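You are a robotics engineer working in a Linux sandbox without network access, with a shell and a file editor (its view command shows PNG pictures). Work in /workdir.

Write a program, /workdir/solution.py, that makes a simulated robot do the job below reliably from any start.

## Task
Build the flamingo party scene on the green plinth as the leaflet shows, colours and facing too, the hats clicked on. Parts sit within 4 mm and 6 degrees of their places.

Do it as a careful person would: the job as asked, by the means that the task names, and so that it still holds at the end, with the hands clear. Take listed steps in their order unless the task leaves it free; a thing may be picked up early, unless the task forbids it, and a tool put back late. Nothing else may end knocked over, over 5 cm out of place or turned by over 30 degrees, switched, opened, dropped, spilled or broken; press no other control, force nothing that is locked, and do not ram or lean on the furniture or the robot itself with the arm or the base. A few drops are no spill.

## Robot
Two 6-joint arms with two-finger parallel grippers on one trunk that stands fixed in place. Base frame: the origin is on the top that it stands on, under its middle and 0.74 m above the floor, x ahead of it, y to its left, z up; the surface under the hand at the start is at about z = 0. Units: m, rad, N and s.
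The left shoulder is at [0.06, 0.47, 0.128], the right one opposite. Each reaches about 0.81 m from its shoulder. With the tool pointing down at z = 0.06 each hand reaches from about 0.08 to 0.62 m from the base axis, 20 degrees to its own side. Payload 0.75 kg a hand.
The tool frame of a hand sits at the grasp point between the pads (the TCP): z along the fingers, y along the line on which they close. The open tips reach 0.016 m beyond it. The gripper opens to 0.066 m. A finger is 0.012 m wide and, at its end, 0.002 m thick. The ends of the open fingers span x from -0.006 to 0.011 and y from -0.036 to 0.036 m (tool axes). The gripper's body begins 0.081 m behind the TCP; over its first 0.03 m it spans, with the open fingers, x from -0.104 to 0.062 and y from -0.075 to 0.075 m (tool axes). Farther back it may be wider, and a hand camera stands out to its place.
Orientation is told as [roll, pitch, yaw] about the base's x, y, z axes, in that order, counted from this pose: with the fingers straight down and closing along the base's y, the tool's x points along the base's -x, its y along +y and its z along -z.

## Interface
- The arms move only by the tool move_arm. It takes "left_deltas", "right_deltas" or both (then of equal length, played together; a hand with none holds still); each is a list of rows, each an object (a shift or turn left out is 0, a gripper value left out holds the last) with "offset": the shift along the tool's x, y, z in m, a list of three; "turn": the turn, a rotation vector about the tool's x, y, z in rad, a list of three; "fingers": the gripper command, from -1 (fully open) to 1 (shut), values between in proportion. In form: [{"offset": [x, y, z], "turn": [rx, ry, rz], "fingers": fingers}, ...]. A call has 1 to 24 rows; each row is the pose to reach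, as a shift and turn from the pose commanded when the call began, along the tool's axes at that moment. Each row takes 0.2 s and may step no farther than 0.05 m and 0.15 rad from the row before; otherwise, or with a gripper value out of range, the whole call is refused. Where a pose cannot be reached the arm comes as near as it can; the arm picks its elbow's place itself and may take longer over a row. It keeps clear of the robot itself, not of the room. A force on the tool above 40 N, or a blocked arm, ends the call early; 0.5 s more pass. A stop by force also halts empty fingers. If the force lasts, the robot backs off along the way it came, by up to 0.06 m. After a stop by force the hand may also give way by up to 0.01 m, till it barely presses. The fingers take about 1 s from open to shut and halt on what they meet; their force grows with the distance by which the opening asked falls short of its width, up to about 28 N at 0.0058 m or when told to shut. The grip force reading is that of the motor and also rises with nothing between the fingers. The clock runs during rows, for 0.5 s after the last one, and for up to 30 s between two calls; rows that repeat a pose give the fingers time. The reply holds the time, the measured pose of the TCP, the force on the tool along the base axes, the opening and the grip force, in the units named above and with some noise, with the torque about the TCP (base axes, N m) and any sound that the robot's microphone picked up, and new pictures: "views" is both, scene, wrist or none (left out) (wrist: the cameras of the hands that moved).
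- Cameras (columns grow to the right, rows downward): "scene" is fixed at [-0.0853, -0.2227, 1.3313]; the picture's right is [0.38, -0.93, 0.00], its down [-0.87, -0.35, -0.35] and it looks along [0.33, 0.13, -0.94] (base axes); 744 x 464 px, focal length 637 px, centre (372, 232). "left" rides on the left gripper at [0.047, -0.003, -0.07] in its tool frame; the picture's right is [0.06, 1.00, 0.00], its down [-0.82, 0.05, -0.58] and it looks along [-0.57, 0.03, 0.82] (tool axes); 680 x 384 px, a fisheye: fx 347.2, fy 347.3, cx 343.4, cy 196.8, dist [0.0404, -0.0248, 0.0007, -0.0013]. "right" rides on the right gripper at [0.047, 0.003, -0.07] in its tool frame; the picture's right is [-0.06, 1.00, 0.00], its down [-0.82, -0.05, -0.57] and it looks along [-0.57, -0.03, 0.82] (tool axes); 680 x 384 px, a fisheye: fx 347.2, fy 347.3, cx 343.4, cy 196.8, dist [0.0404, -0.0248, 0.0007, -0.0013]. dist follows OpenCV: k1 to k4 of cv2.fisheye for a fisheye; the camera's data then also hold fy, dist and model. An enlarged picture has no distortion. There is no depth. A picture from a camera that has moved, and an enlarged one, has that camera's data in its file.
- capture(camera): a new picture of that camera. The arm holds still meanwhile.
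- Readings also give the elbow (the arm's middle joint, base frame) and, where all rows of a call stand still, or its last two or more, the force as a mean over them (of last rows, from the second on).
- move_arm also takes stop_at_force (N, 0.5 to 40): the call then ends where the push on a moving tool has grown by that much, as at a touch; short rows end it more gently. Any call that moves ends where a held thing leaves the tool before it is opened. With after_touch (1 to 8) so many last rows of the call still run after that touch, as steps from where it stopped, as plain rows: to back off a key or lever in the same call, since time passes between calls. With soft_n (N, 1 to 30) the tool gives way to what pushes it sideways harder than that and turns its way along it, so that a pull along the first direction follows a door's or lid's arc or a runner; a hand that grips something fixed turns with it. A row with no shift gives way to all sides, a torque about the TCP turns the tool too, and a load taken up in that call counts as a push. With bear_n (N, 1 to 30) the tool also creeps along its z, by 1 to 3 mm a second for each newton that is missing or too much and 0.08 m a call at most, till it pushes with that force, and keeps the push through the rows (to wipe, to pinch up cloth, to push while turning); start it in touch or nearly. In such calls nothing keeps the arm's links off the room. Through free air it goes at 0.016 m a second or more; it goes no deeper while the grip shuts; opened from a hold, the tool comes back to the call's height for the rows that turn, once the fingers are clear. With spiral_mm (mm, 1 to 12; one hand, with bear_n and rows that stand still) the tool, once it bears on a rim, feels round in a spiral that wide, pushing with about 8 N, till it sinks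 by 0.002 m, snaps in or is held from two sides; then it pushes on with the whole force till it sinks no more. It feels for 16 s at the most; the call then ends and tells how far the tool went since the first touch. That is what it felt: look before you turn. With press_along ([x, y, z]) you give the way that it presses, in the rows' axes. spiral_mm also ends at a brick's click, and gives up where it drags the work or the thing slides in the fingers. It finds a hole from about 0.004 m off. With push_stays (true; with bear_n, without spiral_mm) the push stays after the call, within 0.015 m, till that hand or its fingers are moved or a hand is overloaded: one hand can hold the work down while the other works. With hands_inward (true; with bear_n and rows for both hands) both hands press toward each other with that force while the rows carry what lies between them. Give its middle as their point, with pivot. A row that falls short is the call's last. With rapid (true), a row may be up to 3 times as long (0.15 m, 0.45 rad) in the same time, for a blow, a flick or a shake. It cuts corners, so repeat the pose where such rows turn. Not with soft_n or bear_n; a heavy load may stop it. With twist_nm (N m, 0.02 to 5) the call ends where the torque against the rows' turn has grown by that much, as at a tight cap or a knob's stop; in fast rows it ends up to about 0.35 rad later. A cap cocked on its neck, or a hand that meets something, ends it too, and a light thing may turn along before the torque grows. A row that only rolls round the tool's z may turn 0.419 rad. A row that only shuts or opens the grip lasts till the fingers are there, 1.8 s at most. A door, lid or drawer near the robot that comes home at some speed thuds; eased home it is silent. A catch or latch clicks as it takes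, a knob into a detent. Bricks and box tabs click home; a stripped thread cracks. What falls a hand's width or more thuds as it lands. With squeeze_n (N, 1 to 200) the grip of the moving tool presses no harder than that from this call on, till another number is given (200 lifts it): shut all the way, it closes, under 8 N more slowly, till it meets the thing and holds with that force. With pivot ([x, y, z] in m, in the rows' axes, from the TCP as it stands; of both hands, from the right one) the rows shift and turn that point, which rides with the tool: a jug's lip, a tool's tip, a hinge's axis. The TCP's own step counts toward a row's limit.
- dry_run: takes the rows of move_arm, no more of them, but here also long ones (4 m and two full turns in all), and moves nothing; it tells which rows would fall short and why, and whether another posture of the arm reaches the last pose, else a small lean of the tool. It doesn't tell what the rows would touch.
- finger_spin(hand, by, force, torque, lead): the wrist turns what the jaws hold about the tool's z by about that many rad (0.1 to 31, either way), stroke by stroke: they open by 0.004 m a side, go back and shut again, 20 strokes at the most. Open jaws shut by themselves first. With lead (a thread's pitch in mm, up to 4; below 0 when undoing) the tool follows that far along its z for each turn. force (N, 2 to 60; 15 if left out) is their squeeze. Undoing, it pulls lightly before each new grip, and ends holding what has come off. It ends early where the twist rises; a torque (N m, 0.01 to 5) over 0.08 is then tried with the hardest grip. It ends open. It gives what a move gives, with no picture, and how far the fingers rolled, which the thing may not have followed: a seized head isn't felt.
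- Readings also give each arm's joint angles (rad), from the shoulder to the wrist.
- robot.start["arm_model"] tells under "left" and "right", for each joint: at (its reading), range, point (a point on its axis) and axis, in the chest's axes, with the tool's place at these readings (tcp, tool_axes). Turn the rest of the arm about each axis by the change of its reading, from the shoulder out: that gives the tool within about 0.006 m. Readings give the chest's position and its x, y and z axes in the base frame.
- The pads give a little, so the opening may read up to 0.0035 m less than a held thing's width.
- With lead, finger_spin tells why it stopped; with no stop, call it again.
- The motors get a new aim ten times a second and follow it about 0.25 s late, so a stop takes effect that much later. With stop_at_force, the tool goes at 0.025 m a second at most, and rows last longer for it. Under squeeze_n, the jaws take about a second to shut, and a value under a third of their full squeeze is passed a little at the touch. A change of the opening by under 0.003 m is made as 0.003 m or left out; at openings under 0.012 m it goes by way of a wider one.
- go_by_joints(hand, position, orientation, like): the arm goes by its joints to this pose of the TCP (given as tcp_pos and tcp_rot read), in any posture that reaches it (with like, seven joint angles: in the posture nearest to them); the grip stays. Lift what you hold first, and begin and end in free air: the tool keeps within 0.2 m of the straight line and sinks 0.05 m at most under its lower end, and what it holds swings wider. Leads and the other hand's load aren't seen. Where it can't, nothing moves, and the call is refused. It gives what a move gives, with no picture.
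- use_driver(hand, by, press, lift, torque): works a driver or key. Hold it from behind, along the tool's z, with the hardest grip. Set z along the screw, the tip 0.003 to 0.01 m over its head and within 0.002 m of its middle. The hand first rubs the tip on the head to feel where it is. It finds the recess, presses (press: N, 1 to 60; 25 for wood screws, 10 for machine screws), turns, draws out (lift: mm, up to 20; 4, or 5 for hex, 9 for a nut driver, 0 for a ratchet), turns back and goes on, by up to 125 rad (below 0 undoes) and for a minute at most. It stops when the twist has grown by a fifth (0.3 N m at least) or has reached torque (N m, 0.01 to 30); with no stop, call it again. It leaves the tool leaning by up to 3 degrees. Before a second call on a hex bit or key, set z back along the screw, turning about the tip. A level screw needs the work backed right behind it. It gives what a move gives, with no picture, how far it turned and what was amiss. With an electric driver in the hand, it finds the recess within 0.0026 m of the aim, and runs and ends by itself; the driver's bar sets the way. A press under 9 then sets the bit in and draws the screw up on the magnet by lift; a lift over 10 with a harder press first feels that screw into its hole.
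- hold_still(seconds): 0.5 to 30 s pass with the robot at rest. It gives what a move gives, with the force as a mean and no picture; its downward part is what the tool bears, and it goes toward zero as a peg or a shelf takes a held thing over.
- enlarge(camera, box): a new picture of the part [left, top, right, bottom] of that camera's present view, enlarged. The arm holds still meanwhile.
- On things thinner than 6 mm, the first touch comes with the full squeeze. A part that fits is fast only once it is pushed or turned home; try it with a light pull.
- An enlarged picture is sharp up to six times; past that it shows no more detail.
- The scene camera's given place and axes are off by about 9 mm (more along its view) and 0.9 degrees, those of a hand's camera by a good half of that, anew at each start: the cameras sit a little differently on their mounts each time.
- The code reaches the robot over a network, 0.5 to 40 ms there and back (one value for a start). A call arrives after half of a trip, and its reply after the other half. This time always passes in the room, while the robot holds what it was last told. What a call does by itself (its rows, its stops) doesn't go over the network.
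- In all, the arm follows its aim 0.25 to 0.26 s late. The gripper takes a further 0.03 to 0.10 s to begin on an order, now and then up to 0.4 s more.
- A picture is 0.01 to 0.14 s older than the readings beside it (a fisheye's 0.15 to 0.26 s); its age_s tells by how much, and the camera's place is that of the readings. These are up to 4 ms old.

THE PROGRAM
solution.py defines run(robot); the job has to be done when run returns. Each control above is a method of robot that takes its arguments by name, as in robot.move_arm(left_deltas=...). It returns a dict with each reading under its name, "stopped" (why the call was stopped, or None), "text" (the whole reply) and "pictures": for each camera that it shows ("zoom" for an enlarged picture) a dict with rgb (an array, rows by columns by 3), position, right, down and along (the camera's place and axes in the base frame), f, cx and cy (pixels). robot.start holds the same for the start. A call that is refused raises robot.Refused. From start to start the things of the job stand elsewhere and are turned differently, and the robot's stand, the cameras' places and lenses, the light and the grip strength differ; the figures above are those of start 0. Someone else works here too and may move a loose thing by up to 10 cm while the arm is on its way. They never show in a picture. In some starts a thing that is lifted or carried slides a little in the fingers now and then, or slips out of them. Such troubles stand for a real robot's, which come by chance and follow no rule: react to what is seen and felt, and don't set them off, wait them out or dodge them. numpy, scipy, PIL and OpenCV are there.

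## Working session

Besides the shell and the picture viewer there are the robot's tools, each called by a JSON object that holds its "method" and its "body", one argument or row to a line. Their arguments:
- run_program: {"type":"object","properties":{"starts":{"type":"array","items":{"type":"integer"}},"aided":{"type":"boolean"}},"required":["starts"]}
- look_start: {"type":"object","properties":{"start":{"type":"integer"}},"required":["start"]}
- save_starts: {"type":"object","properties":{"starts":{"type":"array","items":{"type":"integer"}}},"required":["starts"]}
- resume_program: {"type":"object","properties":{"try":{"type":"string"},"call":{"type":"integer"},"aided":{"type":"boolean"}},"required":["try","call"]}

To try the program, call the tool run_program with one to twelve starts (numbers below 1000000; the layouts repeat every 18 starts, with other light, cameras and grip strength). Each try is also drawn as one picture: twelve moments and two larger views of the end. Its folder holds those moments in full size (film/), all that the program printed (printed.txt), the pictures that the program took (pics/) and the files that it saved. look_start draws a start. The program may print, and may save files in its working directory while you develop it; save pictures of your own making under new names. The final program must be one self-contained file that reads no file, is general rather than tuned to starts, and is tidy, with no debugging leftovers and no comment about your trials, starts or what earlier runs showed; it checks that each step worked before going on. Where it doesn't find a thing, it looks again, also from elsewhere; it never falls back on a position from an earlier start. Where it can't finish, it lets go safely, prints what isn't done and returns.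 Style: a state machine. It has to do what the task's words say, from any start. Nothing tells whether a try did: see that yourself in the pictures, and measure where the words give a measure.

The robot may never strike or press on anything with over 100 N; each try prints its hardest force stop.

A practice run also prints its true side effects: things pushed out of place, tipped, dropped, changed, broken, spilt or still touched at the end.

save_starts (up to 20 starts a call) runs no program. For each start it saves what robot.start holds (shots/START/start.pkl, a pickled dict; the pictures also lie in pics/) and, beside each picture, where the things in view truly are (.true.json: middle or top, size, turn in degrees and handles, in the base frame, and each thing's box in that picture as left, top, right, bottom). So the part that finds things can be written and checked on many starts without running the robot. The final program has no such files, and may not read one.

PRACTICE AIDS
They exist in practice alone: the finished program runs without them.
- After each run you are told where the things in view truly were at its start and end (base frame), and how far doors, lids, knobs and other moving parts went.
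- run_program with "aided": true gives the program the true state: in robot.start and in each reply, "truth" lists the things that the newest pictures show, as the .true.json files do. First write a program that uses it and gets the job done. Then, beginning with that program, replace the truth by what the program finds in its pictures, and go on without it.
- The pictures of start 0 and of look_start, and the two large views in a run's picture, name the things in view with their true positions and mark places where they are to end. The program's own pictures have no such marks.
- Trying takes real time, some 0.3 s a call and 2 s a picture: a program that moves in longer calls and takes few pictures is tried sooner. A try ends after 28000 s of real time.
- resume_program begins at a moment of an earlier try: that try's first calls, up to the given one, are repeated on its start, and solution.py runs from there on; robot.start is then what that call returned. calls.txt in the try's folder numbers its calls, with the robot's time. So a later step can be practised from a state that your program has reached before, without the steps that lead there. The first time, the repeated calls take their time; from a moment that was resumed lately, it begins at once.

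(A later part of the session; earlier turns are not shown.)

```bash
cd /workdir && grep -v nudge runs/022_start4/dev.txt | cut -c1-170 | head -92; grep nudge runs/022_start4/dev.txt | head -30
```

```text
ERRS [-0.32  0.46] [-0.12 -0.4 ] [-0.55  0.92] [ 0.18 -0.42] [-0.29  0.97] [ 0.32 -0.5 ] [-0.6   0.88]
DESC 0 h 7.7 pred [-0.46  1.21  1.47] dev [ 0.06  0.34 -0.86] z -2.8 dq [-0.32 18.72 -0.18  1.87  1.4   0.  ]
ERRS [-0.12 -0.34] [-0.94  1.48] [0.82 0.61] [0.36 0.1 ] [-0.8  -0.24] [ 0.22 -0.94] [-0.78  0.85]
DESC 1 h 5.9 pred [ -0.65   0.33 -13.01] dev [ 0.3  -0.49  0.24] z -0.5 dq [-0.11 11.17  1.    0.35 -3.67  0.  ]
ERRS [-2.    0.96] [ 0.55 -0.14] [-0.6   1.36] [-0.39  0.44] [0.75 0.82] [-0.66  0.45] [-0.29  0.6 ]
DESC 2 h 6.1 pred [  0.07   0.77 -20.16] dev [-0.44  1.22  0.77] z -3.0 dq [-0.35 14.79  1.97  1.9   3.64 -2.  ]
ERRS [-0.49 -0.76] [-0.32  1.54] [0.2  0.15] [-1.01 -0.3 ] [ 0.44 -0.9 ] [-0.61  0.75] [0.   0.27]
DESC 0 h 7.1 pred [-0.21  0.5   1.15] dev [0.02 0.17 1.02] z -0.2 dq [-0.5  12.85  0.26  1.85  0.29 -2.  ]
ERRS [-0.71  1.37] [0.43 0.44] [-0.34 -0.3 ] [-1.26  1.4 ] [0.47 0.61] [-0.31 -0.78] [-0.23  1.29]
DESC 1 h 5.8 pred [ -0.09   1.4  -18.6 ] dev [-0.41  0.03  0.08] z -2.0 dq [-0.64 14.23 -0.89  0.17  1.83 -1.  ]
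ERRS [-0.41 -0.96] [0.5  1.44] [-0.7  -0.32] [-0.31  0.23] [0.42 0.17] [-0.36 -0.71] [-1.11  0.99]
DESC 2 h 6.5 pred [-1.1   1.21 -9.77] dev [ 0.14  0.65 -0.84] z -2.4 dq [-0.36 13.98  2.95  2.84 -0.87  0.  ]
ERRS [-0.24  1.03] [-0.52  0.22] [-0.51  0.29] [ 0.32 -0.2 ] [-0.51  1.36] [ 0.8  -0.89] [0.29 1.27]
DESC 0 h 4.6 pred [ 0.    1.2  -3.73] dev [-0.27  1.12 -1.03] z -3.2 dq [-0.19 12.79  1.15  1.89  3.8   0.  ]
ERRS [-1.63  1.02] [0.69 0.24] [-0.77  0.09] [ 0.46 -0.2 ] [-1.18  1.23] [-0.05  0.8 ] [ 0.91 -0.02]
DESC 1 h 8.8 pred [  0.72   0.22 -10.01] dev [-0.1  -0.08 -0.16] z 1.0 dq [-0.23 13.67  0.29 -0.03 -0.46  0.  ]
ERRS [ 0.95 -0.32] [-0.07  0.53] [-0.81 -0.36] [-0.38 -0.18] [0.14 0.11]
DESC 2 h 5.7 pred [ 0.16 -0.   -1.25] dev [-0.05  1.11 -1.4 ] z -2.8 dq [-0.63 12.35  4.61  3.78 -0.46  0.  ]
ERRS [-1.47  0.45] [0.19 0.19] [-0.53 -0.62] [-0.45  1.77] [0.13 0.8 ] [0.41 0.78] [0.9  0.57]
DESC 0 h 2.9 pred [ 0.59  0.47 -6.38] dev [-0.09  0.23 -1.04] z -0.9 dq [-0.65  5.97  1.18  1.82 -0.25  0.  ]
ERRS [-1.99 -1.16] [-1.52  0.39] [0.96 0.31] [-1.24  0.81] [1.2  1.01] [ 0.62 -0.96] [-0.49  1.85]
DESC 1 h 7.2 pred [-0.48  1.74  3.37] dev [-0.01  0.36 -0.58] z 1.3 dq [-0.46  8.51  3.43  1.82 -2.26  0.  ]
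ERRS [-0.45  1.3 ] [0.25 0.94] [ 0.21 -0.62] [-0.65  1.83] [0.12 0.51] [-0.15  0.08]
DESC 2 h 7.2 pred [ 0.37  0.48 -0.19] dev [ 0.62  0.23 -0.3 ] z -1.5 dq [-0.41 11.42  7.48  3.8  -8.45  0.  ]
ERRS [-0.95  0.05] [ 0.46 -1.47] [-0.21  0.84] [0.21 0.24] [-0.45 -0.24] [0.29 0.04] [-0.55 -0.16]
DESC 0 h 6.3 pred [-1.63 -0.91 -0.32] dev [-0.1   0.56 -0.69] z -2.2 dq [-0.44 13.25  3.31  1.84 -1.12  0.  ]
ERRS [0.31 1.07] [-0.76 -0.89] [-1.18  1.53] [0.9 0.4] [-0.12 -0.2 ] [0.1  0.62] [ 0.51 -0.74]
DESC 1 h 7.5 pred [ 0.44 -0.91 -4.55] dev [-0.29 -0.21 -1.16] z -1.4 dq [-1.16 14.9   1.92  1.28 -2.47  0.  ]
ERRS [-0.3  0.4] [-0.07  0.06]
DESC 2 h 7.0 pred [ 0.01  0.15 -4.84] dev [-0.31  0.63  1.12] z -2.2 dq [-0.53 14.58  3.07  1.48 -0.22 -2.  ]
ERRS [-1.01 -0.01] [0.96 0.15] [-0.64  0.76] [ 0.25 -0.01] [-0.32  0.92] [0.82 0.01] [-0.39  1.25]
DESC 0 h 3.0 pred [  0.46   0.81 -14.05] dev [ 0.21  0.16 -1.74] z 0.7 dq [-0.94  3.79  0.24  3.72 -0.11  0.  ]
ERRS [-0.96  0.13] [ 1.9  -0.88] [0.64 0.55] [-0.28 -0.75] [-1.2   1.45] [0.46 1.16] [-0.55 -0.21]
DESC 1 h 10.3 pred [ -0.7    0.6  -14.97] dev [-0.32  0.16 -0.32] z -0.0 dq [-0.33 17.83  0.98 -0.16  0.21  0.  ]
ERRS [ 0.44 -0.88] [-0.15  0.81] [0.12 0.1 ]
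DESC 2 h 6.6 pred [0.38 0.37 2.33] dev [ 0.47  0.49 -1.38] z 0.7 dq [-0.57  9.39  1.86  4.49 -1.03  0.  ]
ERRS [-0.69  1.04] [-0.03  1.73] [-0.82  0.86] [0.58 0.92] [0.5 0.1] [-0.44  1.02] [ 0.49 -1.43]
DESC 0 h 14.0 pred [  0.29  -2.09 -11.81] dev [ 0.33  0.06 -0.2 ] z 0.7 dq [-0.08 22.66  1.42  1.64 -1.96  0.  ]
ERRS [0.4  0.75] [-0.26 -0.67] [-1.14  1.47] [0.28 1.57] [0.2  0.09] [0.06 0.11]
DESC 1 h 9.5 pred [  0.13   0.16 -10.5 ] dev [-0.25  0.23 -0.35] z -0.1 dq [-0.17 17.19 -0.26 -0.06  1.71  0.  ]
ERRS [-0.94  0.19] [ 0.77 -0.47] [-0.47  1.29] [0.27 0.74] [-0.77 -0.99] [-0.78  1.19] [1.36 0.81]
DESC 2 h 9.8 pred [  0.87   0.54 -15.28] dev [ 0.59  0.89 -1.04] z -1.6 dq [-0.25 17.45  4.57  4.91 -2.55  0.  ]
ERRS [-0.19 -0.06] [0.79 0.52] [-0.58 -0.36] [-0.33  0.21] [-0.27  0.51] [0.63 0.03] [-1.23  2.21]
DESC 0 h -2.7 pred [-1.25  1.83 -8.91] dev [ 0.37 -0.52 -2.15] z -3.6 dq [ 0.66  0.52  2.66 -1.75 -5.68  4.  ]
ERRS [0.3  0.01] [-0.72  1.65] [0.01 1.41] [ 0.7 -0.3] [-0.8   1.28] [0.35 0.39] [-0.15 -1.04]
DESC 1 h 10.3 pred [-0.19 -1.   -5.01] dev [ 0.19 -0.62  0.5 ] z -1.4 dq [-0.25 19.01  3.66 -0.11 -6.86  0.  ]
ERRS [1.39 0.18] [-0.36  1.59] [0.38 0.55] [-0.15 -0.11] [-0.15 -0.02]
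DESC 2 h 11.1 pred [-0.13 -0.22 -5.72] dev [0.43 1.08 0.97] z 0.6 dq [-0.34 15.03  6.29  4.89 -3.33 -2.  ]
ERRS [1.08 1.8 ] [-0.5   0.51] [ 0.39 -0.35] [-0.84  0.83] [ 0.68 -0.36] [-1.25  1.12] [0.06 0.9 ]
DESC 0 h 5.7 pred [ 0.3   1.26 -9.99] dev [ 0.09  0.3  -1.78] z -1.3 dq [-0.99 11.65  1.06  3.63 -0.2   0.  ]
ERRS [-0.97 -0.77] [-0.01  1.19] [ 0.3  -0.29] [-0.91  0.72] [0.1 0.3] [-0.12 -0.28] [-0.96  1.15]
DESC 1 h 6.7 pred [-0.83  0.83 -2.06] dev [-0.02  0.28 -1.03] z 0.4 dq [-0.47 11.22 -0.41  1.83  1.57  0.  ]
ERRS [ 1.78 -0.53] [0.52 0.98] [-1.34 -0.44] [ 0.52 -0.29] [-1.26  1.49] [0.79 0.6 ] [-0.45 -0.35]
DESC 2 h 7.3 pred [ -0.16  -0.55 -19.87] dev [0.35 1.35 0.42] z -1.9 dq [-0.17 14.96  1.48  4.93  3.14 -2.  ]
ERRS [-0.5   0.32] [1.72 1.11] [-0.41 -0.58] [-0.67  0.42] [ 1.41 -0.18] [-0.9   0.26] [ 0.07 -0.11]
DESC 0 h 5.1 pred [  0.42  -0.54 -17.14] dev [ 1.04 -0.58 -0.94] z 1.3 dq [-0.58  6.39  0.99  4.47 -5.63  0.  ]
ERRS [-1.17 -0.83] [0.26 0.79] [-0.55 -0.9 ] [-0.71  0.72] [ 0.21 -0.44] [-0.78  1.04] [ 0.93 -0.46]
DESC 1 h 12.8 pred [ 1.29 -0.47  0.04] dev [-0.01 -0.25 -0.06] z -3.4 dq [-2.73 28.46 -0.07  6.77 -1.25 -4.  ]
ERRS [-1.   -0.31] [ 0.67 -0.74] [-0.89  0.6 ] [ 0.51 -0.9 ] [-0.58  1.47] [0.08 1.19] [ 0.51 -0.16]
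DESC 2 h 11.8 pred [ 0.01 -0.29 -0.22] dev [0.88 0.31 0.45] z 0.2 dq [-0.42 20.32  0.01  5.52 -0.59 -2.  ]
ERRS [-1.7   0.17] [-0.02 -0.17] [-0.02  0.91] [-0.74 -1.47] [0.46 0.14] [-0.35 -0.16] [0.56 0.13]
DESC 0 h 6.0 pred [ 0.59  0.24 -6.82] dev [ 0.3   0.11 -1.1 ] z -1.9 dq [-0.5  13.95 -0.12  2.83 -0.07  0.  ]
ERRS [ 0.24 -0.71] [-0.17  1.02] [-0.08 -1.06] [-0.94 -0.22] [ 0.05 -0.39] [-0.49  0.86] [ 0.43 -0.17]
DESC 1 h 8.7 pred [ 0.04 -0.61 -8.28] dev [ 0.27  0.3  -0.35] z -1.9 dq [-0.09 17.63  1.89  1.97 -1.36  0.  ]
ERRS [-0.37 -0.22] [-0.08  0.45] [-0.75 -0.95] [-0.27  0.88] [-0.77 -1.78] [0.23 1.38] [ 0.69 -0.66]
DESC 2 h 10.5 pred [ 0.77 -0.84 -8.9 ] dev [ 0.09 -0.06  0.18] z -1.1 dq [-0.59 20.01  0.84  1.77 -1.41 -1.  ]
ERRS [ 0.83 -1.12] [-0.09  0.28] [ 0.47 -0.02] [-1.28  0.91] [-0.39 -0.87] [0.64 1.35] [-0.54 -0.53]
DESC 0 h 12.8 pred [-0.45 -0.23 -1.41] dev [ 0.25  0.31 -0.85] z -2.6 dq [-0.33 27.03  0.4   2.56  0.3   0.  ]
ERRS [ 0.27 -1.07] [-0.03 -0.09]
DESC 1 h 5.4 pred [-0.69  0.01 -7.63] dev [ 0.47 -0.12  0.28] z 1.5 dq [-0.23  3.9   5.87  1.95 -7.79  0.  ]
ERRS [-0.63  0.42] [ 0.55 -0.47] [-1.44  0.61] [-0.32 -0.97] [0.88 2.1 ] [0.82 0.82] [ 0.16 -0.56]
DESC 2 h 13.9 pred [  0.65  -0.68 -19.54] dev [ 0.16 -0.28 -0.97] z -3.0 dq [-1.85 30.89 -2.21  5.08  0.72 -2.  ]
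ERRS [0.27 1.44] [-1.21 -0.77] [-1.04  1.17] [ 1.01 -0.53] [-0.52  1.11] [0.72 0.74] [0.51 0.82]
DESC 0 h 7.9 pred [ 0.18  1.12 -8.11] dev [0.47 0.14 1.29] z -1.9 dq [-0.25 16.77  1.34  2.9  -1.89 -2.  ]
ERRS [-0.99 -0.1 ] [ 0.2 -0.8] [0.14 1.02] [-0.99 -1.29] [-0.13  0.24] [ 0.78 -0.21] [0.26 1.23]
DESC 1 h 5.3 pred [  0.36   1.59 -15.81] dev [ 0.4  -0.08 -0.24] z 2.3 dq [-0.2   4.2   2.19  1.93 -3.5   0.  ]
ERRS [-0.65 -1.06] [0.55 0.8 ] [ 0.09 -1.16] [-0.35  1.51] [ 0.2  -0.87] [-0.3   0.16] [ 1.29 -0.9 ]
DESC 2 h 10.2 pred [ 1.16 -1.49 -4.52] dev [0.39 0.96 0.09] z -3.1 dq [-0.35 24.22 -1.94  4.85  5.11 -2.  ]
ERRS [ 0.27 -0.56] [-0.28  0.8 ] [ 0.98 -0.22] [-1.21  1.4 ] [ 1.1  -0.12] [-0.31  1.02] [0.02 0.27]
DESC 0 h 12.7 pred [-0.03  0.09  3.26] dev [ 0.74  0.1  -0.81] z 1.4 dq [-0.26 19.38  1.    3.92 -2.16  0.  ]
ERRS [-1.34 -1.55] [-0.76  0.21] [ 1.6  -0.89] [-0.4   0.27] [ 0.67 -1.07] [-0.5   0.91] [ 0.42 -0.58]
DESC 1 h 10.1 pred [ 0.73 -0.5  -3.24] dev [ 0.82 -0.02 -0.29] z -0.7 dq [ 0.09 18.8   0.54  3.08 -2.32  0.  ]
ERRS [-1.57  0.75] [ 0.52 -1.31] [0.04 0.55] [-0.73 -1.49] [0.45 0.64] [-0.2   0.03] [0.98 0.13]
DESC 2 h 7.4 pred [ 0.32 -0.35  3.23] dev [0.46 0.31 1.62] z -1.5 dq [-0.95 16.67 -1.89  5.33  2.21 -4.  ]
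ERRS [0.32 1.04] [ 0.34 -0.46] [-0.17  1.48] [ 0.39 -0.07] [0.32 1.16] [-0.06 -0.02]
DESC 0 h 8.9 pred [ 0.29  0.25 -8.1 ] dev [0.82 0.8  0.8 ] z -1.7 dq [ 0.11 18.88 -0.49  5.    2.07 -2.  ]
ERRS [ 0.2  -0.28] [0.08 0.87] [-0.74 -1.57] [0.08 0.4 ] [ 0.41 -0.57] [-0.03  0.97] [-0.19 -0.09]
DESC 1 h 9.8 pred [-0.44 -0.09  0.38] dev [ 0.83 -0.4  -0.67] z -1.9 dq [-0.38 24.76 -7.71  3.9   4.92 -1.  ]
ERRS [-0.7  -1.59] [-0.01  0.52] [-0.19 -1.38] [0.88 2.21] [0.14 0.16] [0.67 0.45] [ 1.1  -0.96]
DESC 2 h 10.8 pred [ 1.28 -0.77  0.24] dev [ 0.32  0.43 -0.15] z -0.6 dq [-1.81 18.86  2.14  7.05 -1.39 -3.  ]
  nudge [ 0.15 -2.31] boost [0. 0.] got [-0.21  0.41 -6.68 -0.18  3.27 -1.  ]
  nudge [0.51 1.34] boost [0. 0.] got [ 0.38 -0.18  1.08  0.2   5.12  0.  ]
  nudge [ 0.15 -4.48] boost [ 0.  -1.2] got [-1.52 -0.49 -2.09  4.14 -4.87 -2.  ]
  nudge [0.05 1.9 ] boost [0.   0.16] got [0.36 0.49 4.19 0.08 2.1  0.  ]
  nudge [-0.3  -4.22] boost [0. 0.] got [-1.36 -0.53 -7.02  3.2   0.2  -2.  ]
  nudge [-0.11  2.45] boost [-0.63 -1.04] got [-0.27  0.31  2.71 -0.05  4.47  0.  ]
  nudge [0.45 1.11] boost [0. 0.] got [ 0.2  -0.29  2.95  0.11  5.92  0.  ]
  nudge [ 0.33 -7.3 ] boost [0.15 0.  ] got [ 1.37  0.35 -5.27  1.74 -1.21  4.  ]
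  nudge [-1.78 -0.93] boost [0.  1.2] got [-1.62 -0.64 -2.09  1.16  1.04  5.  ]
  nudge [-0.66  0.23] boost [0.1 0.5] got [-2.01 -0.21 -0.73 -0.04  1.47 -4.  ]
  nudge [ 1.45 -0.46] boost [-0.47  0.5 ] got [ 0.27 -0.19 -5.22  2.12  0.73  0.  ]
  nudge [0.39 4.  ] boost [ 0.23 -1.1 ] got [-0.2   0.34  8.87 -0.06 -0.25  2.  ]
  nudge [ 2.43 -7.08] boost [0. 0.] got [ 2.5   0.52 -6.25  1.57 -2.56  3.  ]
  nudge [-0.77  1.49] boost [0. 0.] got [-1.97 -0.54  6.69  3.62  0.93 -1.  ]
  nudge [-0.12 -6.21] boost [-0.72  0.5 ] got [-0.12  0.03 -7.29 -0.69  3.79  3.  ]
  nudge [ 0.28 -2.35] boost [-0.04 -0.15] got [ 2.02 -0.65  0.65  0.03 -1.18  4.  ]
  nudge [-1.84 -1.85] boost [-0.72  1.05] got [-2.69 -0.16 -1.96  0.45  3.22  3.  ]
  nudge [ 0.69 -2.83] boost [-1.09  0.99] got [-0.05 -0.28 -0.63  1.95  0.59  2.  ]
  nudge [1.38 2.06] boost [0. 0.] got [ 2.05 -0.09  5.95  0.06  2.84  4.  ]
  nudge [-0.71 -6.43] boost [0. 0.] got [-1.11 -0.04 -3.86  2.24 -2.73 -4.  ]
  nudge [-0.43 -0.22] boost [-0.24  1.2 ] got [-2.46 -0.76 -0.    0.53  0.35 -1.  ]
  nudge [ 1.85 -0.57] boost [-0.41  1.2 ] got [ 1.78  0.3  -3.89  0.26 -1.05 -4.  ]
  nudge [0.02 4.21] boost [-1.44 -1.2 ] got [-0.21 -0.05  1.81 -0.07  6.86  0.  ]
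  nudge [ 0.38 -3.92] boost [-0.36  0.  ] got [-0.84 -0.14 -1.59  3.75 -1.57  0.  ]
  nudge [ 0.04 -6.43] boost [0. 0.] got [-0.35 -0.18 -7.31  3.87  1.82  0.  ]
  nudge [-1.03 -0.96] boost [ 0.   -0.53] got [-2.18  0.   -2.24  0.93  0.8   3.  ]
  nudge [0.77 0.55] boost [0. 0.] got [-0.01  0.34  2.81 -0.01  5.69  0.  ]
  nudge [ 0.9  -7.52] boost [ 0.47 -1.3 ] got [ 1.39 -0.28 -6.51  1.82  0.55  4.  ]
  nudge [-1.23 -1.53] boost [-0.69 -0.69] got [-3.78 -0.13 -1.77  3.71 -2.58  0.  ]
  nudge [1.1  2.49] boost [ 0.18 -1.2 ] got [ 1.66 -0.1   6.43  0.18  1.55  3.  ]
```

```bash
cd /workdir && wc -l src/*.py && ls exp
```

```text
  144 src/a_geometry.py
  106 src/b_kinematics.py
  140 src/c_camera.py
  131 src/d_arm.py
  217 src/e_plinth.py
  184 src/f_shapes.py
  161 src/g_seeing.py
  218 src/h_scene.py
  262 src/i_planning.py
   65 src/j_landing.py
  298 src/k_job.py
 1926 total
dry.py
e1.py
e2.py
e3.py
full.py
survey.py
```

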